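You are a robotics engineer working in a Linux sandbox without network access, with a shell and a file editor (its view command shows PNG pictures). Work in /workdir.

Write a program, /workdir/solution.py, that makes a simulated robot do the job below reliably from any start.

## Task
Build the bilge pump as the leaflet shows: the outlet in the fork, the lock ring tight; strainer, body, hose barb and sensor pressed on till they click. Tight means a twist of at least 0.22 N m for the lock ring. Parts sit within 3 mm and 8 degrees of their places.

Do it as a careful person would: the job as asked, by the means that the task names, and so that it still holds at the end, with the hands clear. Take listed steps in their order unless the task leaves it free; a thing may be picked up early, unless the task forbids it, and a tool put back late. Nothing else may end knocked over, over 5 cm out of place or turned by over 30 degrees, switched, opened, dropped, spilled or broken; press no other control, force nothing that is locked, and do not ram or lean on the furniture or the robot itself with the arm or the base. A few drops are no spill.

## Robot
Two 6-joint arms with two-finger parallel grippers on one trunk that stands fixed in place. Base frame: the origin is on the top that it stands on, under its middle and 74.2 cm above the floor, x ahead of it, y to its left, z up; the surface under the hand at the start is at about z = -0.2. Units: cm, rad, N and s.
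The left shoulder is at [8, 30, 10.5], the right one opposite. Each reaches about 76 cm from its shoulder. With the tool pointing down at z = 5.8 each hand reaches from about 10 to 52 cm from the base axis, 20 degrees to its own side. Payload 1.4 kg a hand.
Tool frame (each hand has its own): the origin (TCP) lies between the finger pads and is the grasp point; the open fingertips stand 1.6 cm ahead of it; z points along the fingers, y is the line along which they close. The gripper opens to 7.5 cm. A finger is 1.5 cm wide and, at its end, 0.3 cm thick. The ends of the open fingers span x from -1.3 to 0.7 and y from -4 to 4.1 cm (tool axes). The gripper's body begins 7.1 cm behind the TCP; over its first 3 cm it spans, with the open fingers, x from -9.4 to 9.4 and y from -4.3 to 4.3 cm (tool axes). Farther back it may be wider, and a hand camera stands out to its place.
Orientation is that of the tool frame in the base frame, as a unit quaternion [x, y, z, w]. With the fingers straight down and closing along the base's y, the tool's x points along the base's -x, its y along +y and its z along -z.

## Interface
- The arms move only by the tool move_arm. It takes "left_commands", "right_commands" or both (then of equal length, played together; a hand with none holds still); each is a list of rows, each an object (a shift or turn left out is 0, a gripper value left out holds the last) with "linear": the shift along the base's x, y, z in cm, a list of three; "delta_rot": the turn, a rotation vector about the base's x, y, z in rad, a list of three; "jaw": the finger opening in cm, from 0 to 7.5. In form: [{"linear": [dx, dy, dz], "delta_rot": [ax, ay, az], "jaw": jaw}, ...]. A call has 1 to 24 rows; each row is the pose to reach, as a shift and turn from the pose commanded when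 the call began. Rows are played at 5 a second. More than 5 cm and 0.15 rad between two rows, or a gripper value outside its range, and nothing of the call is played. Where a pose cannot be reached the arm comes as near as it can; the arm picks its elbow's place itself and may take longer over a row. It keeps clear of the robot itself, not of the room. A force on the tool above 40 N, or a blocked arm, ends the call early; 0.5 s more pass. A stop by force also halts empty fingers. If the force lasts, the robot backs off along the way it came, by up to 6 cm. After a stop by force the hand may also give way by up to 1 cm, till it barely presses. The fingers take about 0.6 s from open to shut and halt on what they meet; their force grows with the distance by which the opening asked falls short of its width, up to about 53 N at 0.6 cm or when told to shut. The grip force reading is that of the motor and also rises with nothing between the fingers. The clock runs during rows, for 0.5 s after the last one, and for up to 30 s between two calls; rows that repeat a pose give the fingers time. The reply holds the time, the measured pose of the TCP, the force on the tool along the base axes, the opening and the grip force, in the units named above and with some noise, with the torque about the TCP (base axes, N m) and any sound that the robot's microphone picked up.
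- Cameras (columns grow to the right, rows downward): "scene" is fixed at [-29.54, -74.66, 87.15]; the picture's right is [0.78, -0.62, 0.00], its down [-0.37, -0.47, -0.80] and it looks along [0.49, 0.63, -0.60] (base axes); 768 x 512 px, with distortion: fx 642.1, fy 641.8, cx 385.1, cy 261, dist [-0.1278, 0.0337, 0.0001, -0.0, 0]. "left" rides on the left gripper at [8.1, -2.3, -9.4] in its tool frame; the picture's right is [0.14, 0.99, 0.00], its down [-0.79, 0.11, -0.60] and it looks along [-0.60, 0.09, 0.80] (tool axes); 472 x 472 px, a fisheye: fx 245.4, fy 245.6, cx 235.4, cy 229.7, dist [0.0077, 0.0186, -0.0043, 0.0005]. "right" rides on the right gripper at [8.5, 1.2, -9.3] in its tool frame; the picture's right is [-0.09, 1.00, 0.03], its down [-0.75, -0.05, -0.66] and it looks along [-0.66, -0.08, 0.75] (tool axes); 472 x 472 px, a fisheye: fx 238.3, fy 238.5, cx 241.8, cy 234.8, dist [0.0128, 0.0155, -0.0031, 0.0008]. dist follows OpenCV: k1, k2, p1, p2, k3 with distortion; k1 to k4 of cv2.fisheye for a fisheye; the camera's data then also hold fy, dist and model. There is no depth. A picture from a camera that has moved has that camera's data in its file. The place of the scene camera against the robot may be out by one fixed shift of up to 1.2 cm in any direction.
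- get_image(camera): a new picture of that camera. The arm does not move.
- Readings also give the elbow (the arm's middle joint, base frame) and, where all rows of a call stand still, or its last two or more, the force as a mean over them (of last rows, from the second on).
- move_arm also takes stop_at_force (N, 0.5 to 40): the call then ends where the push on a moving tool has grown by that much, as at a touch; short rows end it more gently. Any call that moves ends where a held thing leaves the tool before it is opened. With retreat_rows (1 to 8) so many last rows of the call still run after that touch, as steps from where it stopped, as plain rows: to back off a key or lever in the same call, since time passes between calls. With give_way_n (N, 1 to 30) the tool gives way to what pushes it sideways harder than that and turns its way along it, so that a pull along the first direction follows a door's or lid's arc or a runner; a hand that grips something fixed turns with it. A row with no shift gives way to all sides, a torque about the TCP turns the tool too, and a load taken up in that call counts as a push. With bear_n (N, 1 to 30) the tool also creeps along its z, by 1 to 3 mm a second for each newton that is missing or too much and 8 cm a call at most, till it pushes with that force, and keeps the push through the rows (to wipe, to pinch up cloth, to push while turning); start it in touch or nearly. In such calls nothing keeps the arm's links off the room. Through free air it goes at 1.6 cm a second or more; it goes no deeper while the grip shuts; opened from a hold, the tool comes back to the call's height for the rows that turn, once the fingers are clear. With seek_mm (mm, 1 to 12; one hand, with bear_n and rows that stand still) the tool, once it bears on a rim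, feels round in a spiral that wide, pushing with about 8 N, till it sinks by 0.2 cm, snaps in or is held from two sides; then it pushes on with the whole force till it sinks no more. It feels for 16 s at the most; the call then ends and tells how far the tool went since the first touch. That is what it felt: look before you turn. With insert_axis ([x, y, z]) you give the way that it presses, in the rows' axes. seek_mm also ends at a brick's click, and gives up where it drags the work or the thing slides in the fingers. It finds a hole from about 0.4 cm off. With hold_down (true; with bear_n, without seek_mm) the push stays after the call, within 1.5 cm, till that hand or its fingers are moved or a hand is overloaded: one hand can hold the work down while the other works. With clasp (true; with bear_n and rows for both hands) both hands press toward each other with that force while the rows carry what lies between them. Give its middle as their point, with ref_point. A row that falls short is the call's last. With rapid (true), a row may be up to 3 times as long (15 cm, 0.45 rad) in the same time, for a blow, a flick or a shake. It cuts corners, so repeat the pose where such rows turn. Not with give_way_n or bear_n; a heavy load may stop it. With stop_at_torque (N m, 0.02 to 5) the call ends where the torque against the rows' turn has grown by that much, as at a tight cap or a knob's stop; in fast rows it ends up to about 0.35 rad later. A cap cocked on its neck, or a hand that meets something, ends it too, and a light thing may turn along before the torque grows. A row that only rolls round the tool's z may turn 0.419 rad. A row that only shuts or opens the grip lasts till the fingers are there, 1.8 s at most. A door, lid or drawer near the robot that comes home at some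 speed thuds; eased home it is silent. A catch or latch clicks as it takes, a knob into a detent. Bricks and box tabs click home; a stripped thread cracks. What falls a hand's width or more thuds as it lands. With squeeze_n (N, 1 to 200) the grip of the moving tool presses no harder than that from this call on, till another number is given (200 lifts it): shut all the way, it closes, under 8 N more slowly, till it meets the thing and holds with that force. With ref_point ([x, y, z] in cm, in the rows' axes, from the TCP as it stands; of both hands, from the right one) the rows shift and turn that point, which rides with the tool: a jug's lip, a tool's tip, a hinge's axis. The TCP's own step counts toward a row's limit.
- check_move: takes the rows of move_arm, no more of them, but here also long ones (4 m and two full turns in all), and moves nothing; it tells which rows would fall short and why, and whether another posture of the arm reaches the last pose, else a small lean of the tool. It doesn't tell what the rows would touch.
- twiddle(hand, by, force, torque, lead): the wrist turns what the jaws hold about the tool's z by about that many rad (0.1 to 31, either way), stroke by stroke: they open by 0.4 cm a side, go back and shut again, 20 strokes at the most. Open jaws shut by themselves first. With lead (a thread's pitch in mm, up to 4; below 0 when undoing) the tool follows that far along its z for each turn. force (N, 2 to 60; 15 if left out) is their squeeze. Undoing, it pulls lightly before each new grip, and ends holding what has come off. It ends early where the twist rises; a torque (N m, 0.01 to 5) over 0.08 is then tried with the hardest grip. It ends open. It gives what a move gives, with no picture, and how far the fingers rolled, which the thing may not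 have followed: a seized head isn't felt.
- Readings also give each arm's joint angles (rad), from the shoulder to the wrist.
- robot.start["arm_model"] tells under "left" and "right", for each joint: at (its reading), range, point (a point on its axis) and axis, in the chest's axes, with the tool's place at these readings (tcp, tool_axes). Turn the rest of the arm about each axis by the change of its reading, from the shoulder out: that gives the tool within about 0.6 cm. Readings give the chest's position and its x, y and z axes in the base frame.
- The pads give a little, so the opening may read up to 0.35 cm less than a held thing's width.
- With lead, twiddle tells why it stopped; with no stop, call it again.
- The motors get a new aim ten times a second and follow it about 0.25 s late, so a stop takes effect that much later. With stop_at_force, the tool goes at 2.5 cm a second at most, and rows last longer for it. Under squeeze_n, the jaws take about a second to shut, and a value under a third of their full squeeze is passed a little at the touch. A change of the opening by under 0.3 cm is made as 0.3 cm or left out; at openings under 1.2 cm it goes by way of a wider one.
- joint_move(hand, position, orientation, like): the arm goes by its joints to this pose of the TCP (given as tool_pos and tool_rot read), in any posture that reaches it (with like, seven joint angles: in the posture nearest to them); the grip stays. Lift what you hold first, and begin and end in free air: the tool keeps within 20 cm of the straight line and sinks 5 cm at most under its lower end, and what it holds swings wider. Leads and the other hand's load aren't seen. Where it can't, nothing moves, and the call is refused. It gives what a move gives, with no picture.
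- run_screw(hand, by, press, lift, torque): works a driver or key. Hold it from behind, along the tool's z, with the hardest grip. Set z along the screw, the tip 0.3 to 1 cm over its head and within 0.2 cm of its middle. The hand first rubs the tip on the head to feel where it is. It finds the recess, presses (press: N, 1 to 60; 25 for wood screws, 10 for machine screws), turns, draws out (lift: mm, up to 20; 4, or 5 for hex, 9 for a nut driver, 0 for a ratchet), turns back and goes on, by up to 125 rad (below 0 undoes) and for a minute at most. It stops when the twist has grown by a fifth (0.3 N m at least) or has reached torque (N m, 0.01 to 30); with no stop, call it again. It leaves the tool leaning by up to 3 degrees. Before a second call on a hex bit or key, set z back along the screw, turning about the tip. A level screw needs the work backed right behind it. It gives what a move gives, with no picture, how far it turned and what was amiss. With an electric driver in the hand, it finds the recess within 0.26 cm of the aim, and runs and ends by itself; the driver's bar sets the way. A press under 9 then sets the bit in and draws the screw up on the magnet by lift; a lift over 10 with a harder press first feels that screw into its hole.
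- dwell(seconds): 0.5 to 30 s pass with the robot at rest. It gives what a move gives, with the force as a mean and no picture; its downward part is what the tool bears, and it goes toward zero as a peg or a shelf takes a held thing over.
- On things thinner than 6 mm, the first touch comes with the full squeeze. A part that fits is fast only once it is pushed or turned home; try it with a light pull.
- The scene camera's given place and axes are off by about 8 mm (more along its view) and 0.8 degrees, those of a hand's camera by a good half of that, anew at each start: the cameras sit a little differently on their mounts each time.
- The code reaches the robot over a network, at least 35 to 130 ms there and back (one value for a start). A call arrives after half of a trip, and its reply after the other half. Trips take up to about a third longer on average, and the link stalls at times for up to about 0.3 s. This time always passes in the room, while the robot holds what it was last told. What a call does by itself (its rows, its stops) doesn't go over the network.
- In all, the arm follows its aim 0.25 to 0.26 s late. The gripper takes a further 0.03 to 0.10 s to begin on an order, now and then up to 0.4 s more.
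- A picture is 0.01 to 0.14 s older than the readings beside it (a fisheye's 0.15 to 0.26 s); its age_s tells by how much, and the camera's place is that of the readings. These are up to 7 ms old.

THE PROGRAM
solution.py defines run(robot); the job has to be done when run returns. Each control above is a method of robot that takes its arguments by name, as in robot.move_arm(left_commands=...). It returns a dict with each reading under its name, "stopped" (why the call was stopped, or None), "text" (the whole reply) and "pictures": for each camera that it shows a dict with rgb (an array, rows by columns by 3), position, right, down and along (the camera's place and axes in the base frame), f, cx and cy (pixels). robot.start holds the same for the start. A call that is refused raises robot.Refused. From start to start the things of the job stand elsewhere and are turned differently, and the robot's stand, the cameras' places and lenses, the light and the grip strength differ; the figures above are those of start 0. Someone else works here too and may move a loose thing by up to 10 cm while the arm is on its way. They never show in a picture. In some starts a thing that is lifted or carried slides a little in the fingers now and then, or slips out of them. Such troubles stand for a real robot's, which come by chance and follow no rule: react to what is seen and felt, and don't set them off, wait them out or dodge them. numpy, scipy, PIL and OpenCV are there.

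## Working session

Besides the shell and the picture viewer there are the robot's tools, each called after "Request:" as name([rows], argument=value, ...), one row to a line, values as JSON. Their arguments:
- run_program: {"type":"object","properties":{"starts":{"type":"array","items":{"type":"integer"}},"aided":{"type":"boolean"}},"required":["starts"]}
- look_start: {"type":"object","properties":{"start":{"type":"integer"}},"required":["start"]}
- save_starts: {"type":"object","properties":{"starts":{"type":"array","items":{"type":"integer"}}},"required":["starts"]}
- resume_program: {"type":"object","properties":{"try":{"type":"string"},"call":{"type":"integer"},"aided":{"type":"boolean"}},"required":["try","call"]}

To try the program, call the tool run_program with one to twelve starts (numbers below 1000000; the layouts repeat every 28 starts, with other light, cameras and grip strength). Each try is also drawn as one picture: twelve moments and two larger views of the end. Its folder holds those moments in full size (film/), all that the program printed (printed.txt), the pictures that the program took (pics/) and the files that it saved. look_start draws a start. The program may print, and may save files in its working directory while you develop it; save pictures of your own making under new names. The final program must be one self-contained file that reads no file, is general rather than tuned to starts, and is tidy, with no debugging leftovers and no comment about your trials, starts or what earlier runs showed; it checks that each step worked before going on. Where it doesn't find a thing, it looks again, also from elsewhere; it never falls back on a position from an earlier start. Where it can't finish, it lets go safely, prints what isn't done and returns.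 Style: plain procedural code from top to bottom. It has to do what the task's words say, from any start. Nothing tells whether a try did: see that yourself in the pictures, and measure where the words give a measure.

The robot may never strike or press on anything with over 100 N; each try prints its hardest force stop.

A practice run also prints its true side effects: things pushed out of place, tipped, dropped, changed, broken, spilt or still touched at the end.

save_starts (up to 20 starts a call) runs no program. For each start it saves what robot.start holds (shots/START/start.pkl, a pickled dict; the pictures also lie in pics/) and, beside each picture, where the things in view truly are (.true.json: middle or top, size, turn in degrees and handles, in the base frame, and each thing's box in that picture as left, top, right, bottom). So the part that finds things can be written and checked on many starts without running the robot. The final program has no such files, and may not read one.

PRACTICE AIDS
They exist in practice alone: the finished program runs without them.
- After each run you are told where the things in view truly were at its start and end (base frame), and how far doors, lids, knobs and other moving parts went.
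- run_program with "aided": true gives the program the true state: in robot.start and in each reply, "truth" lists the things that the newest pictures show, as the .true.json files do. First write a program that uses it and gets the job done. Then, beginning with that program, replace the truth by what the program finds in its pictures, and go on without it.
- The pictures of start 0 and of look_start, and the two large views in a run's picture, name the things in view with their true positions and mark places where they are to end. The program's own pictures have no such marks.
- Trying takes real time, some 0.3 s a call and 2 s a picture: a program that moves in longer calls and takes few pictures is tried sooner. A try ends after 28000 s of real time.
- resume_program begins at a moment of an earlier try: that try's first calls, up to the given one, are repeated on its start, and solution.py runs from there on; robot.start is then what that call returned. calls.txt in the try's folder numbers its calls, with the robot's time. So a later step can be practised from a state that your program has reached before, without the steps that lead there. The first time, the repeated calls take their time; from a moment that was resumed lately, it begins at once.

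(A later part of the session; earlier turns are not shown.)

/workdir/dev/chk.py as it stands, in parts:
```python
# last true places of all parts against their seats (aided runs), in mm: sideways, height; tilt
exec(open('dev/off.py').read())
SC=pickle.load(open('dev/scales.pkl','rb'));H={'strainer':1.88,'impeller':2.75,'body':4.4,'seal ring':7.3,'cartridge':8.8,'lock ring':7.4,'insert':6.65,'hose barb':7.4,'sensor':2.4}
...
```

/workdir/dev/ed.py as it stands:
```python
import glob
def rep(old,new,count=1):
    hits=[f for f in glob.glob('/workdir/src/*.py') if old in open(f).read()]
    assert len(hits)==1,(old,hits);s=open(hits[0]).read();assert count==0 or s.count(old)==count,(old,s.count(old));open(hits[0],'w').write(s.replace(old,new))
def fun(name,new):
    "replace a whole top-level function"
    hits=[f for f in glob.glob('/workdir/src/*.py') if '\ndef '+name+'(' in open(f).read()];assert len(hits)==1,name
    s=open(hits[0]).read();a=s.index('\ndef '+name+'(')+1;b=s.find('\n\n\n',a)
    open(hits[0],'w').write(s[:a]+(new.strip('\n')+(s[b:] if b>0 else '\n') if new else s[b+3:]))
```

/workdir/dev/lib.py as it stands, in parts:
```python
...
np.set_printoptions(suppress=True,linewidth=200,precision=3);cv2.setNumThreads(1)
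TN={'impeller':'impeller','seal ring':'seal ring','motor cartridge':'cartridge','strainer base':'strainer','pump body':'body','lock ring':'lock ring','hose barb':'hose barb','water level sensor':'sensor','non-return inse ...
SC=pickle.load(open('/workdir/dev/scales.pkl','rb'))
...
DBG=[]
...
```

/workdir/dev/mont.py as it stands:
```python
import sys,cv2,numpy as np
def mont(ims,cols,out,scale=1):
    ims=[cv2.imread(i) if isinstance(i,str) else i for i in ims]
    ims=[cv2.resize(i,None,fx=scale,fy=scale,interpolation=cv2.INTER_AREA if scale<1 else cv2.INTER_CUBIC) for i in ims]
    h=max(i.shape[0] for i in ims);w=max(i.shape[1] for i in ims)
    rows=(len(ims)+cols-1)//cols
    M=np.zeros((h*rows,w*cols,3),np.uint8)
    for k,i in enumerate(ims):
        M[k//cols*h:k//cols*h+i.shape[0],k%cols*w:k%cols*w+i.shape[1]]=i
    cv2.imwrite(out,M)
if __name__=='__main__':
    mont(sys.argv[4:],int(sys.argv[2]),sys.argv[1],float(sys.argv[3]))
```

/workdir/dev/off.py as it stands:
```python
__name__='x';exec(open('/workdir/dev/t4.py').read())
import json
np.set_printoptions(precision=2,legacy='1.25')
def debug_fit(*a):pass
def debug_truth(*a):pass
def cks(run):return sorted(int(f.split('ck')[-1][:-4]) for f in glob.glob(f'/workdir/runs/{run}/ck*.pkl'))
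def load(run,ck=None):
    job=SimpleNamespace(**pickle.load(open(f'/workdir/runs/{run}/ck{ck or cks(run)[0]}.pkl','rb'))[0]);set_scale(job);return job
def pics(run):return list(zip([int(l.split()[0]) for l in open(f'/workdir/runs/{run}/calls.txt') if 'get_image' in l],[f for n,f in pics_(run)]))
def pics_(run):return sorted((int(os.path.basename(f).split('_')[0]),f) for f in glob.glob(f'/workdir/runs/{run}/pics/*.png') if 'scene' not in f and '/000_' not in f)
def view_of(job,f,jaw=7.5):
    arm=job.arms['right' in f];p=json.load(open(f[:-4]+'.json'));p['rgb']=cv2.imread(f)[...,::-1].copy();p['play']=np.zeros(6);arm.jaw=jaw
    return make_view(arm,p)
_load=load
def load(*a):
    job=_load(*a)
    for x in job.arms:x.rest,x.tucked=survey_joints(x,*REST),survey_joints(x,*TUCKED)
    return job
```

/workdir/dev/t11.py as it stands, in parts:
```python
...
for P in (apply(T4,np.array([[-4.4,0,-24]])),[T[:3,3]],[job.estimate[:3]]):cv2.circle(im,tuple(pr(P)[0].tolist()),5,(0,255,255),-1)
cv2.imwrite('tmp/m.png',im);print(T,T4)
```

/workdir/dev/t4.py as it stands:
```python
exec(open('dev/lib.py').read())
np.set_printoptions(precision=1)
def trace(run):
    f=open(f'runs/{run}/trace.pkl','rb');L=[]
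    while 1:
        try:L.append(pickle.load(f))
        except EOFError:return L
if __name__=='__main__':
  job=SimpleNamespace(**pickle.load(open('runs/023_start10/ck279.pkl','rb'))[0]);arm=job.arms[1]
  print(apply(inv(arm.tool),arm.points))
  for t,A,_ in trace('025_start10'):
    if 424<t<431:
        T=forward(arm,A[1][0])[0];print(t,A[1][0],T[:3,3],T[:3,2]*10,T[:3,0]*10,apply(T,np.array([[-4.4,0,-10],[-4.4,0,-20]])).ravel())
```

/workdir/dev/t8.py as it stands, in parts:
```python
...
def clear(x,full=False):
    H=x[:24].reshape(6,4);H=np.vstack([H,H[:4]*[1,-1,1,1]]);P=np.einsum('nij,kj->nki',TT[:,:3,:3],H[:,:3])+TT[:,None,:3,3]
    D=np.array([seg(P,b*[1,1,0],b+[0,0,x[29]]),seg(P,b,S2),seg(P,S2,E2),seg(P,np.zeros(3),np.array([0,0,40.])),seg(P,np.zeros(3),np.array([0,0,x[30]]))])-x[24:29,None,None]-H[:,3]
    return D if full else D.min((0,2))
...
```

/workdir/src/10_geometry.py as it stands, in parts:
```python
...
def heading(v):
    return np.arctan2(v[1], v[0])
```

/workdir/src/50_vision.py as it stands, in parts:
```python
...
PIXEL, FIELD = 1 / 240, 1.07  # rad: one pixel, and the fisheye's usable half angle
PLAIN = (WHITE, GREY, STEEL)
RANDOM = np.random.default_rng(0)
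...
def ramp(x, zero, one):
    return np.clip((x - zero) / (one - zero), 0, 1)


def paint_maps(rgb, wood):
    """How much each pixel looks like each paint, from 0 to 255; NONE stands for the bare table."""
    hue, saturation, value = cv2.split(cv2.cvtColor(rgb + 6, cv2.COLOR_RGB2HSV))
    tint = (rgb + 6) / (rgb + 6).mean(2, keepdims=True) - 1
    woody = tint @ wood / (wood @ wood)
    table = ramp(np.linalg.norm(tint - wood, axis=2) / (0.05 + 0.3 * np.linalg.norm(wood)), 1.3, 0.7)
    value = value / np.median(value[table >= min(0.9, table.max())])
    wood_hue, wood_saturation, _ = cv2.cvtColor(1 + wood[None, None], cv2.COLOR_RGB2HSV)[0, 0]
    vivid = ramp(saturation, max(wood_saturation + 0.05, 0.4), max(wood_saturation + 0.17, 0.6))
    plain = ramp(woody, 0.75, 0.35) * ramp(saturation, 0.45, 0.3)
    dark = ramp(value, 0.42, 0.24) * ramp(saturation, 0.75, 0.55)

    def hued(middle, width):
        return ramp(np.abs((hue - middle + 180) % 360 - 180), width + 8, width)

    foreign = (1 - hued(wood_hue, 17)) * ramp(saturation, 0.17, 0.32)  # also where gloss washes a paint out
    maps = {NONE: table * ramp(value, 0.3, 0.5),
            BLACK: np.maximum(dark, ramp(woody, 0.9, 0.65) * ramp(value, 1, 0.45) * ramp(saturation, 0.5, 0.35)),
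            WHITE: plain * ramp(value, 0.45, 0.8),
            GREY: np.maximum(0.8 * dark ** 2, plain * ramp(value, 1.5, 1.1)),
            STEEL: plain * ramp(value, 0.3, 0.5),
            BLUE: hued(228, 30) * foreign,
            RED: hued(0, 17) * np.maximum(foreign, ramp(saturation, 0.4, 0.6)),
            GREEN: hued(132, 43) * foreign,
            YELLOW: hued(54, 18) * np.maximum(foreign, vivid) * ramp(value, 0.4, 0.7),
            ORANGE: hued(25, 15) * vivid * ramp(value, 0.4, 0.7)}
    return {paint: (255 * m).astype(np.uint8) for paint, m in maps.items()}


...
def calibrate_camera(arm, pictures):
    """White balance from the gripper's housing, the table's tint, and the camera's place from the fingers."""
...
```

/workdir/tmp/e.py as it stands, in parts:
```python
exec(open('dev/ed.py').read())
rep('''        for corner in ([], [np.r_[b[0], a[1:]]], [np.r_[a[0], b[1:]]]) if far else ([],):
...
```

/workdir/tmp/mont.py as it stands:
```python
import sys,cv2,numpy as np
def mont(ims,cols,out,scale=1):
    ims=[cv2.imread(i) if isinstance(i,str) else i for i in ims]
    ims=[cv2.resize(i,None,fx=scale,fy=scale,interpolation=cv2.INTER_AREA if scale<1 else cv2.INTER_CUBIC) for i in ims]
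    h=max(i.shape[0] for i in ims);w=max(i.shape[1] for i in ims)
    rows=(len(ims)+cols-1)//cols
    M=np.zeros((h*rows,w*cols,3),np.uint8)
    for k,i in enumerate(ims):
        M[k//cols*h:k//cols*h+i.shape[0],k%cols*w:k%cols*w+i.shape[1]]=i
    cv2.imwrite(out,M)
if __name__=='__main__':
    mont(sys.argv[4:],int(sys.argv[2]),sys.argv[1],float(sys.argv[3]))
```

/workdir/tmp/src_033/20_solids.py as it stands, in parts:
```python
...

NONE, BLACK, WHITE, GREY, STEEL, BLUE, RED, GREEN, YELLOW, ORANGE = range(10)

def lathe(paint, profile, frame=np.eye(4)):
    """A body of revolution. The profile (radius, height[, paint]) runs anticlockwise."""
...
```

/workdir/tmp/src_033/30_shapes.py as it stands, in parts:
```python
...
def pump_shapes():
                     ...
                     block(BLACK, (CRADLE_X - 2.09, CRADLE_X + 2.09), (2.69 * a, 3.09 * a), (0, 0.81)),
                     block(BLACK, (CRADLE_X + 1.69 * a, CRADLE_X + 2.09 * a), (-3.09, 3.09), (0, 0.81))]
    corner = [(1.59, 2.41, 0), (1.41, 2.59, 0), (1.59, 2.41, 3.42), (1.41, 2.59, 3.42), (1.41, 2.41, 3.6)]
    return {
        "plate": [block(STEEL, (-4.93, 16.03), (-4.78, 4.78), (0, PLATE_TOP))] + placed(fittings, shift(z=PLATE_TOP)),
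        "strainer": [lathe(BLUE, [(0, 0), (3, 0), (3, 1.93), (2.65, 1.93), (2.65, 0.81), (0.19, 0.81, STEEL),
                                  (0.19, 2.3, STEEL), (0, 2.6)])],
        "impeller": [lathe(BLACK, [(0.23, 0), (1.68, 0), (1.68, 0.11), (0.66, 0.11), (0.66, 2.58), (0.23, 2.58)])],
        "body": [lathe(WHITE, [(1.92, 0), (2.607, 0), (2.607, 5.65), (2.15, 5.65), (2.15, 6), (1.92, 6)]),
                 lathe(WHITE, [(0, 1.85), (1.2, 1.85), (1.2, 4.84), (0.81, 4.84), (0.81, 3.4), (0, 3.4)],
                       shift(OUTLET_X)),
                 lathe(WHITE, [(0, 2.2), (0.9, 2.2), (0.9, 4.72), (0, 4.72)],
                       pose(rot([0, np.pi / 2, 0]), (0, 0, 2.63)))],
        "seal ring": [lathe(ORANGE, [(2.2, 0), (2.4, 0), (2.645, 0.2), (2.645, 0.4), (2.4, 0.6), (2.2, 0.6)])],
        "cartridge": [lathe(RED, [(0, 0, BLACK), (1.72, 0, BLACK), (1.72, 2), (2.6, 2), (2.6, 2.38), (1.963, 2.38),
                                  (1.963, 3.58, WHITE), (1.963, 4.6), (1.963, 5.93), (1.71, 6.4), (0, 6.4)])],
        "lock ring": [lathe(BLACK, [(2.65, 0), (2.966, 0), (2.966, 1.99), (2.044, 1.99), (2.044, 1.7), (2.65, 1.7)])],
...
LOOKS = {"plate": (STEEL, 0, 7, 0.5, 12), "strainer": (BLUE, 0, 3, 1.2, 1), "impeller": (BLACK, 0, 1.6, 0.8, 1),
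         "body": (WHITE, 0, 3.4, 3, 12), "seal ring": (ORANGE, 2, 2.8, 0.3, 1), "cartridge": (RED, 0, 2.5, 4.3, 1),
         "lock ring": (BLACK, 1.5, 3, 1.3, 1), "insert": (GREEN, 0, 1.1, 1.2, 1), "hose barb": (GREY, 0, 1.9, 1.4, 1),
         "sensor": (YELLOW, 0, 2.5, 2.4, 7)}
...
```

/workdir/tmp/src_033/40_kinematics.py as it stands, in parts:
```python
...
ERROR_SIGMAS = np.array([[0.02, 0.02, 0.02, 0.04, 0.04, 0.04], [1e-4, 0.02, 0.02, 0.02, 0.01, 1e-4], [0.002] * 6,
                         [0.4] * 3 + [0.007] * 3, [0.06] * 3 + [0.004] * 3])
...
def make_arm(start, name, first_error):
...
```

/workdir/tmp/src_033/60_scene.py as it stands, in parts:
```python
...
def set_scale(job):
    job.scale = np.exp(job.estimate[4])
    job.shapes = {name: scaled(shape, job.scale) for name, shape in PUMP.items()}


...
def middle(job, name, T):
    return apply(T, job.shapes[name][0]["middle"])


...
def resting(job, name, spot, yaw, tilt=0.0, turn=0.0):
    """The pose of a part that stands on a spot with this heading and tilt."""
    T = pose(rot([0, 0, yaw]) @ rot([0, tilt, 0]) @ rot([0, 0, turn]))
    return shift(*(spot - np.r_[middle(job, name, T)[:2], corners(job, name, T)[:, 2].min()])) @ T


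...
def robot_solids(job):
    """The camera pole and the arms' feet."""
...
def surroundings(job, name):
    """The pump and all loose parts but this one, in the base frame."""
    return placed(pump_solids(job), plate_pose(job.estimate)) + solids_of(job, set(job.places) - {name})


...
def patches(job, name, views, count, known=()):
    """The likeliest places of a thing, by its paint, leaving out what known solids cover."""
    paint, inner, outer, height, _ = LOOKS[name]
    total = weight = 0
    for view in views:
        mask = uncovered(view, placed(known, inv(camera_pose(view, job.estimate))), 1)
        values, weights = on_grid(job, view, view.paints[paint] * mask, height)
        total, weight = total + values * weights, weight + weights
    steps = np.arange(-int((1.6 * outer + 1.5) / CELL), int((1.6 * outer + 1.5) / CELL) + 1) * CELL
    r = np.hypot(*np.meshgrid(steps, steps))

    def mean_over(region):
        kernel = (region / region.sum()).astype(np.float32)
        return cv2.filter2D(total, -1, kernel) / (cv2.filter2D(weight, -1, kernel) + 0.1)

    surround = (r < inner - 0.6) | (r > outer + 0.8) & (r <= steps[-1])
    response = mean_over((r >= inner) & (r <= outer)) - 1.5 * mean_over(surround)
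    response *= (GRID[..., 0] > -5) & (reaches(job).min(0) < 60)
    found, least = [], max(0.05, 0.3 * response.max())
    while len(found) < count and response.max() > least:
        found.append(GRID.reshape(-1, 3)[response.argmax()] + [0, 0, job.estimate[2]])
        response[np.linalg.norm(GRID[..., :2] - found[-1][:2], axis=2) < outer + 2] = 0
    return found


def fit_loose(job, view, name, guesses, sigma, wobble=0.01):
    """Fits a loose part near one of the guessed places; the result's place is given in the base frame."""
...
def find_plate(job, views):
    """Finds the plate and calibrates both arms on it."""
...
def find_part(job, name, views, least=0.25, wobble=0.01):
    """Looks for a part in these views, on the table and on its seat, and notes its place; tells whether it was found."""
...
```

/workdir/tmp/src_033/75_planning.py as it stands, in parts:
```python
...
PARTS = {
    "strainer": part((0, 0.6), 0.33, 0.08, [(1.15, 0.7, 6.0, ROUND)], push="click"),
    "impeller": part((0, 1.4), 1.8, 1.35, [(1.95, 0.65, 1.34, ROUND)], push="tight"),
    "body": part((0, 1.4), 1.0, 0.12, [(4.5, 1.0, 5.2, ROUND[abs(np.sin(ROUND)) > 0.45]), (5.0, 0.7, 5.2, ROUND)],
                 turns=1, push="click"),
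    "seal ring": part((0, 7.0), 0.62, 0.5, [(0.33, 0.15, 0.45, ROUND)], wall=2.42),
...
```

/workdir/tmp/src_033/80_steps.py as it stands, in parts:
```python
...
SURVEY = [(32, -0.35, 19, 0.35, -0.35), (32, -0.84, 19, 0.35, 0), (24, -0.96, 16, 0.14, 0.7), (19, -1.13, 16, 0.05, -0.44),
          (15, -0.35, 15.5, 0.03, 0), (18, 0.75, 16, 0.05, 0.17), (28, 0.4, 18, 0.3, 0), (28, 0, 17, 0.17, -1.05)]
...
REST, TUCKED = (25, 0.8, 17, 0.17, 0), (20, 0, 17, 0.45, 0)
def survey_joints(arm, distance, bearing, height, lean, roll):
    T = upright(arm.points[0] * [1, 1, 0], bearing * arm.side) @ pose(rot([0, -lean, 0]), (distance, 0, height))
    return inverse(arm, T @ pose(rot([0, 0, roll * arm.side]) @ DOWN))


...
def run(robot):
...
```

```bash
cd /workdir && cat >> dev/lib.py <<'EOF'
def wrap(angle):return (angle + np.pi) % (2 * np.pi) - np.pi
EOF
cat >> dev/off.py <<'EOF'
def picture_of(f):
    p=json.load(open(f[:-4]+'.json'));p['rgb']=cv2.imread(f)[...,::-1].copy();p['play']=np.zeros(6);return p
def fresh(run,n=16):
    "job + views from the first n pictures of a run without checkpoints (needs save_starts of that start)"
    start=pickle.load(open(f"/workdir/shots/{run.split('start')[1]}/start.pkl",'rb'))
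    arms=[make_arm(start,name,5+i*ERROR_SIGMAS.size) for i,name in enumerate(("left","right"))]
    for x in arms:x.rest,x.tucked=survey_joints(x,*REST),survey_joints(x,*TUCKED)
    sigmas=np.r_[5,5,0.8,0.3,0.04,ERROR_SIGMAS.ravel(),ERROR_SIGMAS.ravel()]
    job=SimpleNamespace(arms=arms,places={},built={},handled=set(),mishaps=[],clicks=0,clutter=None,estimate=np.zeros(len(sigmas)),cov=np.diag(sigmas**2))
    job.estimate[2]=-.4;set_scale(job);F=[f for _,f in pics_(run)][:n]
    for a in arms:calibrate_camera(a,[picture_of(f) for f in F if a.name in f][:len(SURVEY)])
    views=[view_of(job,f) for f in F];find_plate(job,views[:2*len(SURVEY)]);return job,views
EOF
cat > tmp/a.py <<'EOF'
exec(open('dev/off.py').read())
job,views=fresh('034_start151',30)
for name in ("cartridge", "sensor", "strainer", "body"):
    DBG.clear();print(name,find_part(job,name,views))
for d in DBG:print(d[1:])
print(patches(job,'body',views,8,robot_solids(job)+surroundings(job,'body')))
mont([cv2.cvtColor(views[i].paints[WHITE],cv2.COLOR_GRAY2BGR) for i in (5,6,16,17)],4,'tmp/m.png',.7)
EOF
OMP_NUM_THREADS=1 python3 tmp/a.py
```

```text
cartridge True
sensor True
strainer True
body False
('body', array([56. , 15.8, -0.4]), 0.0, 0.03406662823740982, [(0.25, 0.21, 153), (0.25, 0.28, 169)])
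('body', array([53.2, 15.8,  2.1]), 1.57, 0.06978073747740283, [(0.38, 0.44, 64), (0.49, 0.46, 114)])
('body', array([53.2, 15.8,  2.1]), 1.57, 0.049156493085814656, [(0.39, 0.34, 137), (0.42, 0.41, 136)])
('body', array([ -4.8, -65. ,  -0.4]), 0.0, 0.0, [(-0.23, 0.4, 48)])
('body', array([ -7.6, -65. ,   2.1]), 1.57, 0.0, [(-0.1, 0.2, 66), (0.0, 0.39, 30)])
('body', array([ -7.6, -65. ,   2.1]), 1.57, 0.031170629996892147, [(-0.09, 0.19, 37), (0.71, 0.53, 24)])
('body', array([ 47.2, -50.6,  -0.4]), 0.0, 0.06379171863112537, [(0.2, 0.39, 164), (0.21, 0.35, 153)])
('body', array([ 44.4, -50.6,   2.1]), 1.57, 0.05895567465515495, [(0.31, 0.48, 171), (0.23, 0.44, 150)])
('body', array([ 44.4, -50.6,   2.1]), 1.57, 0.06169885259398051, [(0.27, 0.5, 140), (0.24, 0.46, 115)])
('body', array([ 6.4, 44.2, -0.4]), 0.0, 0.004766401451069621, [(0.18, 0.06, 209), (0.22, 0.11, 127)])
('body', array([ 3.6, 44.2,  2.1]), 1.57, 0.002773089526380368, [(0.18, 0.09, 227), (0.08, 0.15, 100)])
('body', array([ 3.6, 44.2,  2.1]), 1.57, 0.006526282428368191, [(0.08, 0.18, 202), (0.24, 0.17, 131)])
('body', array([-1.6, 25.4, -0.4]), 0.0, 0.003819482159571306, [(0.05, 0.14, 155), (0.25, 0.08, 144)])
('body', array([-4.4, 25.4,  2.1]), 1.57, 0.004438431547057477, [(0.07, 0.19, 85), (0.17, 0.13, 206)])
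('body', array([-4.4, 25.4,  2.1]), 1.57, 0.0022893775434301867, [(0.04, 0.16, 94), (0.2, 0.09, 135)])
('body', array([ 44.4, -59.8,  -0.4]), 0.0, 0.11520846072373556, [(0.39, 0.34, 119), (0.51, 0.43, 134)])
('body', array([ 41.6, -59.8,   2.1]), 1.57, 0.051944579475644, [(0.35, 0.42, 121), (0.35, 0.4, 117)])
('body', array([ 41.6, -59.8,   2.1]), 1.57, 0.04526173469258872, [(0.32, 0.41, 111), (0.22, 0.41, 135)])
('body', array([55.2, 21.4, -0.4]), 0.0, 0.0315661333794039, [(0.24, 0.25, 183), (0.29, 0.24, 170)])
('body', array([52.4, 21.4,  2.1]), 1.57, 0.027541049505611974, [(0.16, 0.22, 136), (0.37, 0.34, 121)])
('body', array([52.4, 21.4,  2.1]), 1.57, 0.0249165305336579, [(0.24, 0.29, 154), (0.33, 0.31, 146)])
('body', array([  3.6, -15.8,  -0.4]), 0.0, 0.005643307743434528, [(0.11, 0.13, 204), (0.13, 0.13, 212)])
('body', array([  0.8, -15.8,   2.1]), 1.57, 0.005514439074187508, [(0.12, 0.2, 230), (0.15, 0.12, 211)])
('body', array([  0.8, -15.8,   2.1]), 1.57, 0.020344069075131532, [(0.15, 0.38, 119), (0.15, 0.11, 147)])
[array([56.  , 15.8 , -0.38]), array([ -4.8 , -65.  ,  -0.38]), array([ 47.2 , -50.6 ,  -0.38]), array([ 6.4 , 44.2 , -0.38]), array([-1.6 , 25.4 , -0.38]), array([ 44.4 , -59.8 ,  -0.38]), array([55.2 , 21.4 , -0.38]), array([  3.6 , -15.8 ,  -0.38])]
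```

View /workdir/tmp/m.png

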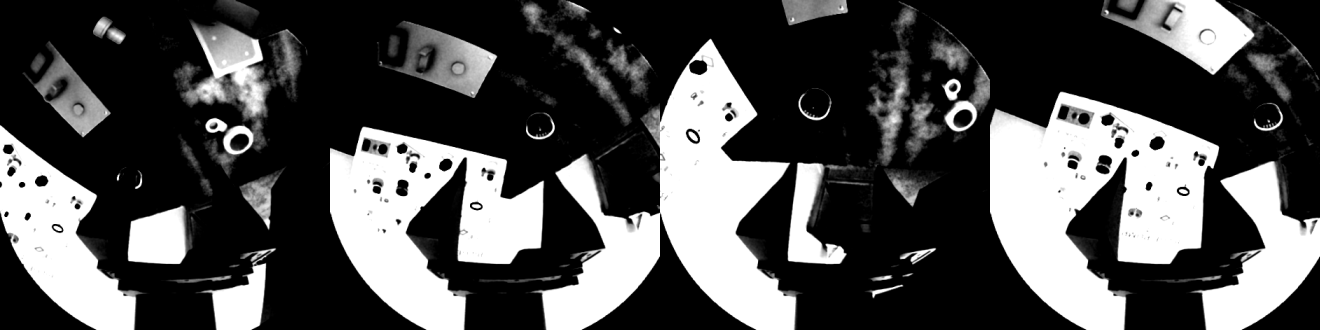

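```bash
cd /workdir && cat dev/b6.py | head -30; cat > tmp/a.py <<'EOF'
exec(open('dev/off.py').read())
job,views=fresh('034_start151',30)
for i in (5,16):
  for sp in ([12.1,49.],[11,50.7],[10,51]):
    f=fit_loose(job,views[i],'body',[resting(job,'body',np.r_[sp,job.estimate[2]],2*np.pi*k/12) for k in range(12)],.8)
    print(i,f.place[:3,3],np.degrees(heading(f.place[:,0])),f.colour,f.edges,f.seen)
ims=[]
for i,(x,y) in ((5,(325,180)),(16,(420,150))):
    v=views[i];c=lambda a:a[y-60:y+50,x-60:x+50]
    g=np.sqrt(sum(cv2.Sobel(cv2.GaussianBlur(v.lab,None,.7),-1,*d)**2 for d in ((1,0),(0,1))).sum(2))/8
    ims+=[c(np.clip(v.lens['rgb']*v.arm.gains,0,255).astype(np.uint8))[...,::-1]]+[cv2.cvtColor(c(m),cv2.COLOR_GRAY2BGR) for m in (v.paints[WHITE],v.paints[NONE],(255*ramp(g,1.5,4)).astype(np.uint8))]
mont(ims,4,'tmp/m.png',2.5)
EOF
OMP_NUM_THREADS=1 python3 tmp/a.py
```

```text
# mean paint value over each part's pixels, and false paint elsewhere
exec(open('dev/off.py').read())
if len(sys.argv)>1:exec(open(sys.argv[1]).read())
R={};cache={}
for g in sorted(glob.glob('dev/px/*.pkl')):
    cache={}
    for name,f,gains,wood,p in pickle.load(open(g,'rb')):
        if f not in cache:
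            rgb=cv2.GaussianBlur(cv2.imread(f)[...,::-1].astype(np.float32)*gains.astype(np.float32),None,.7);cache[f]=rgb,paint_maps(rgb,wood)
        rgb,M=cache[f];m=M[LOOKS[name][0]]/255;mask=np.zeros(m.shape,np.uint8);cv2.fillConvexPoly(mask,cv2.convexHull(p.astype(np.int32)),1)
        ring=cv2.dilate(mask,np.ones((31,31)))>cv2.dilate(mask,np.ones((13,13)))
        val=m[p[:,1],p[:,0]];hsv=cv2.cvtColor(rgb+6,cv2.COLOR_RGB2HSV);w=cv2.cvtColor((wood+1)[None,None]*100,cv2.COLOR_RGB2HSV)[0,0]
        lo=hsv[p[:,1],p[:,0]][val<=np.quantile(val,.3)];lo[:,0]=(lo[:,0]+60)%360-60
        R.setdefault(name,[]).append((val.mean(),m[ring].mean(),f.split('/')[-3][4:]+'/'+f.split('/')[-1][:3],np.median(lo,0)/[1,1,np.median(hsv[M[NONE]>200][:,2])],w[:2]))
for name,v in R.items():
    a=np.array([x[:2] for x in v]);print(name,len(v),'in',np.quantile(a[:,0],[0,.03,.1,.5]),'out',np.quantile(a[:,1],[.5,.9,.97]))
    if len(sys.argv)<3:print('    ',*[(round(x[0],2),*x[2:]) for x in sorted(v,key=lambda x:x[0])[:3]])
W=np.array([x[4] for x in R['body']]);print('wood',np.quantile(W,[0,.1,.5,.9,1],axis=0).T)
5 [11.41 51.04 -0.37] -56.2494475169387 0.34809601306601684 0.6577073960252713 1.0
5 [11.4  51.05 -0.39] -56.14098937628562 0.3417629599540438 0.6859478315325337 1.0
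5 [11.4  51.05 -0.4 ] -56.124132602658655 0.3411330580680632 0.6861005734089768 1.0
16 [10.89 48.03 -0.51] 88.9827599575582 0.34878265857390583 0.20355797075097523 1.0
16 [11.43 50.94 -0.42] -55.86193129144866 0.3645474314652813 0.7098571337235757 1.0
16 [11.41 50.95 -0.46] -55.901511601551036 0.3555555641615239 0.7042197429806589 1.0
```

View /workdir/tmp/m.png

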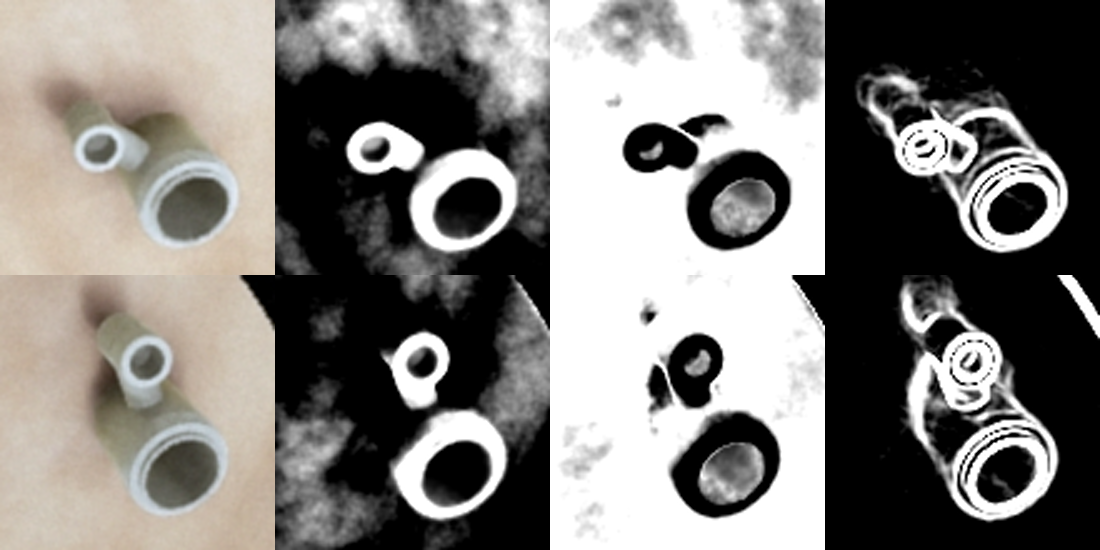

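```bash
cd /workdir && ls dev/px | wc -l; grep -l "dev/px" dev/*.py; cat dev/b5.py 2>/dev/null | head -20; ls -d runs/02[68]_* runs/03[0-4]_* | wc -l; df -h /workdir | tail -1
```

```text
34
dev/b5.py
dev/b6.py
# collects, for every part in the best survey views of the runs, its pixels: dev/px/RUN.pkl
exec(open('dev/off.py').read())
os.makedirs('dev/px',exist_ok=True)
for run in sys.argv[1:]:
    run=os.path.basename(run)
    if os.path.exists(f'dev/px/{run}.pkl'):continue
    job=load(run);n0=cks(run)[0];F=[f for n,f in pics(run) if n<n0][:16];views=[view_of(job,f) for f in F];out=[]
    for v,f in zip(views,F):v.f=f
    for name in PARTS:
        if name not in job.places and not find_part(job,name,views,.2):continue
        T=job.places[name];sc=surroundings(job,name)
        for v in best_views(job,views,corners(job,name,T)[::10],sc)[:4]:
            fo=fit_loose(job,v,name,[T],.4)
            if fo.edges<.5:continue
            X=corners(job,name,fo.pose);R=RANDOM.dirichlet(np.ones(3),3000);I=RANDOM.integers(0,len(X),(3000,3));X=unit((X[I]*R[...,None]).sum(1))
            S=placed(job.shapes[name],fo.pose)+v.hand+placed(sc,inv(camera_pose(v,job.estimate)));ok=np.ones(len(X),bool)
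            for d in([1,0,0],[-1,0,0],[0,1,0],[0,-1,0]):ok&=cast(S,np.zeros(3),unit(X+np.array(d)*PIXEL*1.2))[1]==LOOKS[name][0]
            ok&=in_sight(v,v.hand,X*30,3)
            p=np.unique(np.rint(project(v.lens,X[ok])).astype(int),axis=0)
            if len(p)>15:out.append((name,v.f,v.arm.gains,v.arm.wood,p))
70
/dev/vda        252G  5.7G   76G   7% /
```

Request:
save_starts(starts=[140,141,142,143,144,145,146,147,148,149,150])

```text
shots/140: start.pkl, pics/000_scene.true.json, pics/000_right.true.json, pics/000_left.true.json
shots/141: start.pkl, pics/000_scene.true.json, pics/000_right.true.json, pics/000_left.true.json
shots/142: start.pkl, pics/000_scene.true.json, pics/000_right.true.json, pics/000_left.true.json
shots/143: start.pkl, pics/000_scene.true.json, pics/000_right.true.json, pics/000_left.true.json
shots/144: start.pkl, pics/000_scene.true.json, pics/000_right.true.json, pics/000_left.true.json
shots/145: start.pkl, pics/000_scene.true.json, pics/000_right.true.json, pics/000_left.true.json
shots/146: start.pkl, pics/000_scene.true.json, pics/000_right.true.json, pics/000_left.true.json
shots/147: start.pkl, pics/000_scene.true.json, pics/000_right.true.json, pics/000_left.true.json
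shots/148: start.pkl, pics/000_scene.true.json, pics/000_right.true.json, pics/000_left.true.json
shots/149: start.pkl, pics/000_scene.true.json, pics/000_right.true.json, pics/000_left.true.json
shots/150: start.pkl, pics/000_scene.true.json, pics/000_right.true.json, pics/000_left.true.json
```

```bash
cd /workdir && cat > dev/mkck.py <<'EOF'
# makes a survey checkpoint for runs of the final build
exec(open('dev/off.py').read())
for run in sys.argv[1:]:
    run=os.path.basename(run);job,views=fresh(run);S={}
    for name in ("cartridge", "sensor", "strainer", "body", "lock ring", "seal ring", "insert", "hose barb", "impeller"):
        DBG.clear();find_part(job,name,views);S[name]=round(max([d[4] for d in DBG if d[0]=='find'],default=0),2)
    if run=='034_start151':job.places['body']=fit_loose(job,views[5],'body',[resting(job,'body',np.r_[11.4,51,job.estimate[2]],-.98)],.5).place
    print(run,list(S.values()),flush=True)
    pickle.dump((vars(job),),open(f'runs/{run}/ck{pics(run)[15][0]+1}.pkl','wb'))
EOF
export OMP_NUM_THREADS=1; (python3 dev/mkck.py runs/034_start14[0-5] & python3 dev/mkck.py runs/034_start14[6-9] runs/034_start15*; wait); (python3 dev/b5.py runs/033_* & python3 dev/b5.py runs/034_*; wait) | tail -3
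```

```text
034_start140 [0.56, 0.4, 0.53, 0.44, 0.57, 0.81, 0.73, 0.5, 0.66]
034_start146 [0.46, 0.46, 0.5, 0.3, 0.47, 0.7, 0.59, 0.34, 0.57]
034_start141 [0.54, 0.34, 0.56, 0.42, 0.48, 0.66, 0.55, 0.67, 0.55]
034_start147 [0.64, 0.66, 0.51, 0.39, 0.7, 0.72, 0.64, 0.51, 0.58]
034_start142 [0.65, 0.31, 0.45, 0.53, 0.64, 0.72, 0.65, 0.57, 0.7]
034_start148 [0.59, 0.55, 0.49, 0.49, 0.59, 0.72, 0.75, 0.62, 0.54]
034_start143 [0.6, 0.53, 0.49, 0.41, 0.48, 0.75, 0.66, 0.5, 0.48]
034_start149 [0.56, 0.39, 0.53, 0.4, 0.66, 0.62, 0.76, 0.49, 0.62]
034_start144 [0.57, 0.5, 0.48, 0.36, 0.61, 0.51, 0.69, 0.53, 0.68]
034_start150 [0.56, 0.5, 0.47, 0.39, 0.61, 0.66, 0.69, 0.4, 0.7]
034_start151 [0.53, 0.48, 0.46, 0.15, 0.63, 0.51, 0.82, 0.55, 0.48]
034_start145 [0.54, 0.41, 0.57, 0.32, 0.53, 0.68, 0.74, 0.52, 0.49]
```

```bash
cd /workdir && cat > tmp/a.py <<'EOF'
exec(open('dev/off.py').read())
out=[]
for g in sorted(glob.glob('dev/px/*.pkl')):
    for name,f,gains,wood,p in pickle.load(open(g,'rb')):
        if name!='body':continue
        rgb=cv2.GaussianBlur(cv2.imread(f)[...,::-1].astype(np.float32)*gains.astype(np.float32),None,.7);m=paint_maps(rgb,wood)[WHITE]
        x,y=p.mean(0).astype(int);c=lambda a:cv2.getRectSubPix(a,(110,110),(float(x),float(y)))
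        out.append((m[p[:,1],p[:,0]].mean()/255,f,c(np.clip(rgb,0,255).astype(np.uint8))[...,::-1],cv2.cvtColor(c(m),cv2.COLOR_GRAY2BGR)))
out.sort(key=lambda o:o[0]);print(len(out),np.quantile([o[0] for o in out],[0,.03,.1,.3,.5]))
seen=set();ims=[]
for o in out:
    r=o[1].split('/')[-3]
    if r not in seen and len(seen)<16:seen.add(r);ims+=list(o[2:]);print(r[4:],round(o[0],2),end='; ')
mont(ims,8,'tmp/m.png',1.4)
EOF
OMP_NUM_THREADS=1 python3 tmp/a.py
```

```text
228 [0.33 0.43 0.56 0.68 0.75]
start67 0.33; start65 0.38; start8 0.39; start151 0.41; start149 0.41; start83 0.42; start14 0.43; start133 0.43; start21 0.44; start14 0.44; start121 0.48; start116 0.55; start23 0.56; start140 0.57; start142 0.59; start15 0.59; 
```

View /workdir/tmp/m.png

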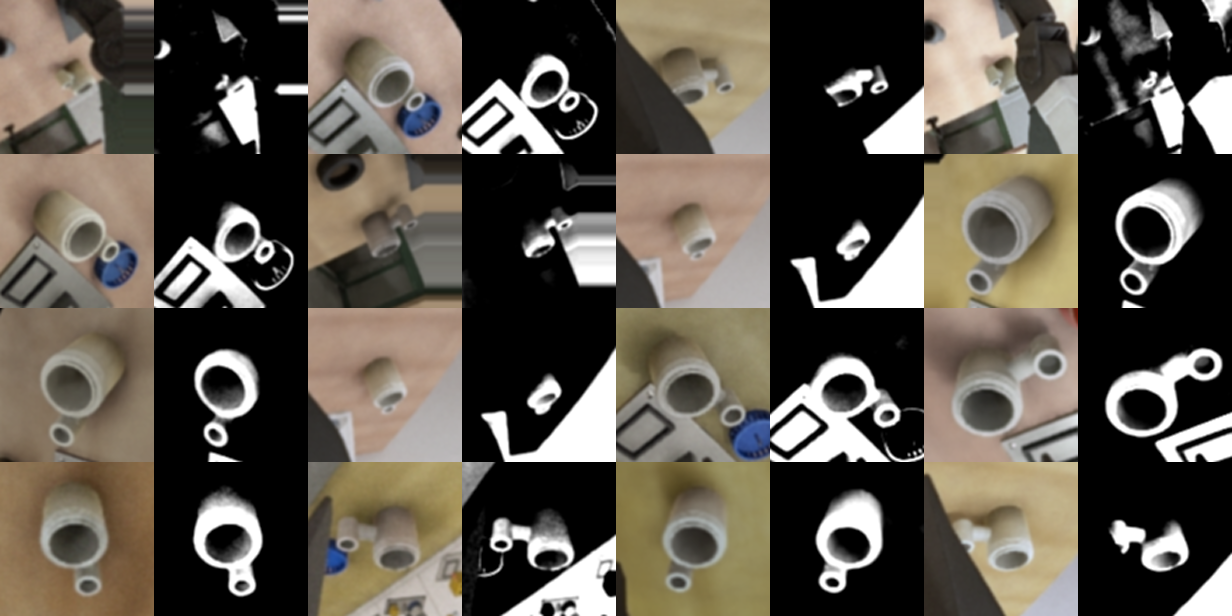

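```bash
cd /workdir && cat > dev/b7.py <<'EOF'
# rank of the true place among patches(), per LOOKS variant
exec(open('dev/off.py').read())
V=[(n,LOOKS[n]) for n in PARTS]+[('body',(WHITE,1.6,2.7,5.7,12)),('body',(WHITE,1.8,2.7,5.7,12)),('body',(WHITE,1.4,2.9,5,12)),('body',(WHITE,0,3,4.8,12))]
R={}
for g in sorted(glob.glob('dev/px/*.pkl'))[int(sys.argv[1])::2]:
    run=os.path.basename(g)[:-4];job=load(run);views=[view_of(job,f) for n,f in pics(run)[:16]];places=dict(job.places)
    order=["cartridge", "sensor", "strainer", "body", "lock ring", "seal ring", "insert", "hose barb", "impeller"]
    for name,look in V:
        if name not in places:continue
        LOOKS[name]=look;job.places={n:T for n,T in places.items() if order.index(n)<order.index(name)}
        P=patches(job,name,views,8,robot_solids(job)+surroundings(job,name)[look[0] not in PLAIN:])
        d=np.array([np.linalg.norm(p[:2]-middle(job,name,places[name])[:2]) for p in P]+[99])
        R.setdefault((name,look),[]).append((run,int(d.argmin()) if d.min()<3 else 9,d.min()))
pickle.dump(R,open(f'tmp/b7_{sys.argv[1]}.pkl','wb'))
EOF
cat > dev/b7s.py <<'EOF'
import pickle,numpy as np
A,B=[pickle.load(open(f'tmp/b7_{i}.pkl','rb')) for i in (0,1)]
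for k in A:
    v=A[k]+B[k];print(k,np.bincount([x[1] for x in v],minlength=10),np.quantile([x[2] for x in v],[.5,.9,.97]).round(1),[(x[0][4:],x[1],round(float(x[2]),1)) for x in v if x[1]>3 or x[2]>1.7])
EOF
export OMP_NUM_THREADS=1; python3 dev/b7.py 0 & python3 dev/b7.py 1; wait; python3 dev/b7s.py
```

```text
('strainer', (5, 0, 3, 1.2, 1)) [58  0  0  0  0  0  0  0  0  0] [0.2 0.4 0.5] []
('impeller', (1, 0, 1.6, 0.8, 1)) [38 12  4  4  0  0  0  0  0  0] [0.3 0.6 0.8] []
('body', (2, 0, 3.4, 3, 12)) [46  7  1  1  1  0  0  0  0  1] [1.  2.2 2.4] [('start14', 0, 2.1), ('start0', 0, 2.1), ('start56', 0, 2.0), ('start65', 1, 1.9), ('start73', 0, 2.2), ('start82', 0, 2.3), ('start112', 0, 2.3), ('start121', 1, 1.7), ('start132', 0, 2.0), ('start140', 0, 2.1), ('start13', 0, 2.5), ('start14', 0, 1.8), ('start22', 0, 2.3), ('start24', 0, 2.1), ('start8', 0, 1.9), ('start145', 0, 1.7), ('start149', 4, 2.1), ('start151', 9, 8.5)]
('seal ring', (9, 2, 2.8, 0.3, 1)) [58  0  0  0  0  0  0  0  0  0] [0.2 0.3 0.4] []
('cartridge', (6, 0, 2.5, 4.3, 1)) [58  0  0  0  0  0  0  0  0  0] [0.5 1.  1.3] []
('lock ring', (1, 1.5, 3, 1.3, 1)) [56  1  0  0  0  0  0  0  0  0] [0.2 0.5 0.5] []
('insert', (7, 0, 1.1, 1.2, 1)) [58  0  0  0  0  0  0  0  0  0] [0.2 0.3 0.5] []
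('hose barb', (3, 0, 1.9, 1.4, 1)) [54  4  0  0  0  0  0  0  0  0] [0.5 0.8 0.8] []
('sensor', (8, 0, 2.5, 2.4, 7)) [56  1  0  0  0  0  0  0  0  0] [0.3 0.8 1.1] []
('body', (2, 1.6, 2.7, 5.7, 12)) [47  5  1  0  0  0  0  0  0  4] [0.6 1.1 4.5] [('start0', 9, 4.4), ('start56', 9, 4.7), ('start112', 9, 5.0), ('start140', 9, 4.4)]
('body', (2, 1.8, 2.7, 5.7, 12)) [47  5  1  0  0  0  0  0  0  4] [0.6 1.1 4.5] [('start0', 9, 4.4), ('start56', 9, 4.7), ('start112', 9, 5.0), ('start140', 9, 4.4)]
('body', (2, 1.4, 2.9, 5, 12)) [49  3  0  0  1  0  0  0  0  4] [0.3 0.6 3.9] [('start0', 9, 4.0), ('start56', 9, 3.9), ('start112', 9, 3.8), ('start140', 9, 4.0), ('start151', 4, 0.2)]
('body', (2, 0, 3, 4.8, 12)) [44  3  3  2  0  0  0  0  0  5] [0.4 0.9 3.9] [('start0', 9, 4.0), ('start56', 9, 3.9), ('start112', 9, 3.8), ('start140', 9, 3.6), ('start151', 9, 8.7)]
```

```bash
cd /workdir && cat > tmp/a.py <<'EOF'
exec(open('dev/off.py').read())
R={}
for g in sorted(glob.glob('dev/px/*.pkl')):
    k=0
    for name,f,gains,wood,p in pickle.load(open(g,'rb')):
        if name!='body':continue
        k+=1
        if k>2:continue
        rgb=cv2.GaussianBlur(cv2.imread(f)[...,::-1].astype(np.float32)*gains.astype(np.float32),None,.7);M=paint_maps(rgb,wood)
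        hue, saturation, value = cv2.split(cv2.cvtColor(rgb + 6, cv2.COLOR_RGB2HSV))
        tint = (rgb + 6) / (rgb + 6).mean(2, keepdims=True) - 1
        woody = tint @ wood / (wood @ wood)
        table = ramp(np.linalg.norm(tint - wood, axis=2) / (0.05 + 0.3 * np.linalg.norm(wood)), 1.3, 0.7)
        value = value / np.median(value[table >= min(0.9, table.max())])
        w=table*ramp(value,.3,.5)
        loc=(cv2.blur(tint*w[...,None],(81,81))+.05*wood)/(cv2.blur(w,(81,81))[...,None]+.05)
        wl=(tint*loc).sum(2)/(loc*loc).sum(2);perp=np.linalg.norm(tint-wl[...,None]*loc,axis=2);pg=np.linalg.norm(tint-woody[...,None]*wood,axis=2)
        sv=ramp(saturation,.45,.3)*ramp(value,.45,.8);sv2=ramp(saturation,.5,.35)*ramp(value,.35,.65)
        V={'now':M[WHITE]/255,'loc':ramp(wl,.75,.35)*sv,'loc2':ramp(wl,.88,.55)*sv,'glob2':ramp(woody,.88,.55)*sv,'loc2v':ramp(wl,.88,.55)*sv2,
           'loc2p':np.maximum(ramp(wl,.88,.55),ramp(perp,.025,.06))*sv,'loc2pv':np.maximum(ramp(wl,.88,.55),ramp(perp,.025,.06))*sv2,
           'globpv':np.maximum(ramp(woody,.75,.35),ramp(pg,.03,.07))*sv2}
        mask=np.zeros(value.shape,np.uint8);mask[p[:,1],p[:,0]]=1;mask=cv2.morphologyEx(mask,cv2.MORPH_CLOSE,np.ones((7,7)))
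        ring=cv2.dilate(mask,np.ones((25,25)))>cv2.dilate(mask,np.ones((11,11)))
        for n,m in V.items():R.setdefault(n,[]).append((m[p[:,1],p[:,0]].mean(),m[ring].mean()))
for n,v in R.items():
    v=np.array(v);print(n,'in',np.quantile(v[:,0],[0,.1,.5]),'out',np.quantile(v[:,1],[.5,.9]),'diff',np.quantile(v[:,0]-v[:,1],[0,.03,.1,.3,.5]))
EOF
OMP_NUM_THREADS=1 python3 tmp/a.py
```

```text
now in [0.33 0.57 0.75] out [0.  0.2] diff [0.16 0.34 0.51 0.61 0.69]
loc in [0.25 0.58 0.76] out [0.   0.18] diff [0.08 0.32 0.49 0.61 0.7 ]
loc2 in [0.37 0.61 0.79] out [0.   0.21] diff [0.17 0.38 0.54 0.64 0.72]
glob2 in [0.46 0.61 0.78] out [0.   0.25] diff [0.15 0.33 0.5  0.63 0.72]
loc2v in [0.4  0.73 0.9 ] out [0.   0.26] diff [0.2  0.45 0.63 0.76 0.85]
loc2p in [0.5  0.65 0.79] out [0.   0.21] diff [0.27 0.43 0.55 0.65 0.72]
loc2pv in [0.6  0.77 0.91] out [0.   0.26] diff [0.35 0.53 0.63 0.77 0.85]
globpv in [0.6  0.7  0.87] out [0.   0.25] diff [0.36 0.46 0.59 0.72 0.81]
```

```bash
cd /workdir && cp -r src tmp/src_034 && cat > tmp/e1.py <<'EOF'
exec(open('dev/ed.py').read())
rep('NONE, BLACK, WHITE, GREY, STEEL, BLUE, RED, GREEN, YELLOW, ORANGE = range(10)','NONE, BLACK, WHITE, IVORY, GREY, STEEL, BLUE, RED, GREEN, YELLOW, ORANGE = range(11)')
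rep('lathe(WHITE,','lathe(IVORY,',3)
rep('"body": (WHITE, 0, 3.4, 3, 12)','"body": (IVORY, 0, 3.4, 3, 12)')
rep('PLAIN = (WHITE, GREY, STEEL)','PLAIN = (WHITE, IVORY, GREY, STEEL)')
rep('''    dark = ramp(value, 0.42''','''    tinged = ramp(np.linalg.norm(tint - woody[..., None] * wood, axis=2), 0.03, 0.07) * ramp(saturation, 0.5, 0.35)
    dark = ramp(value, 0.42''')
rep('''            GREY: np.maximum(0.8''','''            IVORY: np.maximum(plain, tinged) * ramp(value, 0.35, 0.65),
            GREY: np.maximum(0.8''')
EOF
python3 tmp/e1.py; sed -i "s/^V=.*/V=[('body',l) for l in ((IVORY,0,3.4,3,12),(IVORY,0,3,3.5,12),(IVORY,0,3,4.2,12),(IVORY,1.4,2.9,5,12),(IVORY,1.6,2.7,5.7,12),(WHITE,1.6,2.7,5.7,12))]/" dev/b7.py; export OMP_NUM_THREADS=1; python3 dev/b7.py 0 & python3 dev/b7.py 1; wait; python3 dev/b7s.py
```

```text
('body', (3, 0, 3.4, 3, 12)) [54  2  0  0  0  0  0  0  0  1] [0.9 2.2 2.4] [('start14', 0, 1.8), ('start0', 0, 2.1), ('start56', 0, 2.4), ('start82', 0, 2.3), ('start112', 0, 2.3), ('start140', 0, 2.1), ('start148', 0, 1.8), ('start13', 0, 2.5), ('start14', 0, 1.8), ('start22', 0, 2.4), ('start8', 0, 1.9), ('start145', 0, 1.7), ('start151', 9, 8.5)]
('body', (3, 0, 3, 3.5, 12)) [54  2  0  0  0  0  0  0  0  1] [0.6 1.6 2.9] [('start0', 0, 2.9), ('start56', 0, 2.8), ('start112', 0, 2.6), ('start140', 0, 2.8), ('start22', 1, 1.8), ('start151', 9, 8.8)]
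('body', (3, 0, 3, 4.2, 12)) [53  0  0  0  0  0  0  0  0  4] [0.3 0.8 3.2] [('start0', 9, 3.2), ('start56', 9, 3.1), ('start112', 0, 3.0), ('start140', 9, 3.2), ('start151', 9, 8.9)]
('body', (3, 1.4, 2.9, 5, 12)) [51  1  1  0  0  0  0  0  0  4] [0.4 0.7 3.9] [('start0', 9, 4.0), ('start56', 9, 3.9), ('start112', 9, 3.4), ('start140', 9, 4.0)]
('body', (3, 1.6, 2.7, 5.7, 12)) [45  7  1  0  0  0  0  0  0  4] [0.7 1.1 4.9] [('start0', 9, 4.8), ('start56', 9, 5.1), ('start112', 9, 5.0), ('start140', 9, 4.4)]
('body', (2, 1.6, 2.7, 5.7, 12)) [47  5  1  0  0  0  0  0  0  4] [0.6 1.1 4.5] [('start0', 9, 4.4), ('start56', 9, 4.7), ('start112', 9, 5.0), ('start140', 9, 4.4)]
```

```bash
cd /workdir && cat > tmp/e1.py <<'EOF'
exec(open('dev/ed.py').read())
rep('''    surround = (r < inner - 0.6) | (r > outer + 0.8) & (r <= steps[-1])
    response = mean_over((r >= inner) & (r <= outer)) - 1.5 * mean_over(surround)
''','''    around = mean_over((r > outer + 0.8) & (r <= steps[-1]))
    response = mean_over((r >= inner) & (r <= outer)) - 0.75 * (around + (mean_over(r < inner - 0.5) if inner else around))
''')
EOF
python3 tmp/e1.py; sed -i "s/^V=.*/V=[('body',l) for l in ((IVORY,1.8,2.7,5.7,12),(WHITE,1.8,2.7,5.7,12),(WHITE,1.8,2.6,5.4,12))]+[(n,LOOKS[n]) for n in ('seal ring','lock ring')]/" dev/b7.py; export OMP_NUM_THREADS=1; python3 dev/b7.py 0 & python3 dev/b7.py 1; wait; python3 dev/b7s.py
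```

```text
('body', (3, 1.8, 2.7, 5.7, 12)) [ 5  8  4  3  2  2  0  1  0 32] [ 4.1 50.6 62.8] [('start12', 9, 3.7), ('start19', 4, 0.5), ('start12', 9, 3.7), ('start20', 9, 4.1), ('start23', 5, 0.6), ('start0', 9, 48.1), ('start12', 9, 3.6), ('start5', 9, 32.0), ('start56', 9, 48.3), ('start65', 9, 31.9), ('start73', 9, 64.5), ('start82', 9, 45.8), ('start112', 9, 62.0), ('start118', 7, 0.3), ('start121', 9, 30.2), ('start132', 9, 48.4), ('start140', 9, 60.9), ('start146', 9, 38.9), ('start148', 9, 45.2), ('start150', 9, 34.8), ('start13', 9, 47.0), ('start15', 9, 55.2), ('start17', 4, 0.7), ('start14', 5, 0.7), ('start18', 9, 37.2), ('start22', 9, 67.8), ('start24', 9, 37.3), ('start1', 9, 39.5), ('start6', 9, 38.4), ('start61', 9, 31.8), ('start71', 9, 40.2), ('start113', 9, 45.8), ('start117', 9, 30.5), ('start127', 9, 54.0), ('start141', 9, 38.9), ('start143', 9, 37.0), ('start149', 9, 27.1)]
('body', (2, 1.8, 2.7, 5.7, 12)) [25 12 10  4  1  0  2  1  0  2] [ 0.5  0.8 16.2] [('start0', 6, 0.4), ('start5', 4, 1.0), ('start56', 9, 48.3), ('start112', 9, 62.0), ('start140', 7, 0.4), ('start18', 6, 0.8)]
('body', (2, 1.8, 2.6, 5.4, 12)) [31 15  8  2  0  0  0  0  0  1] [0.3 0.6 0.7] [('start112', 9, 48.6)]
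('seal ring', (10, 2, 2.8, 0.3, 1)) [58  0  0  0  0  0  0  0  0  0] [0.2 0.3 0.4] []
('lock ring', (1, 1.5, 3, 1.3, 1)) [49  6  2  0  0  0  0  0  0  0] [0.2 0.5 0.5] []
```

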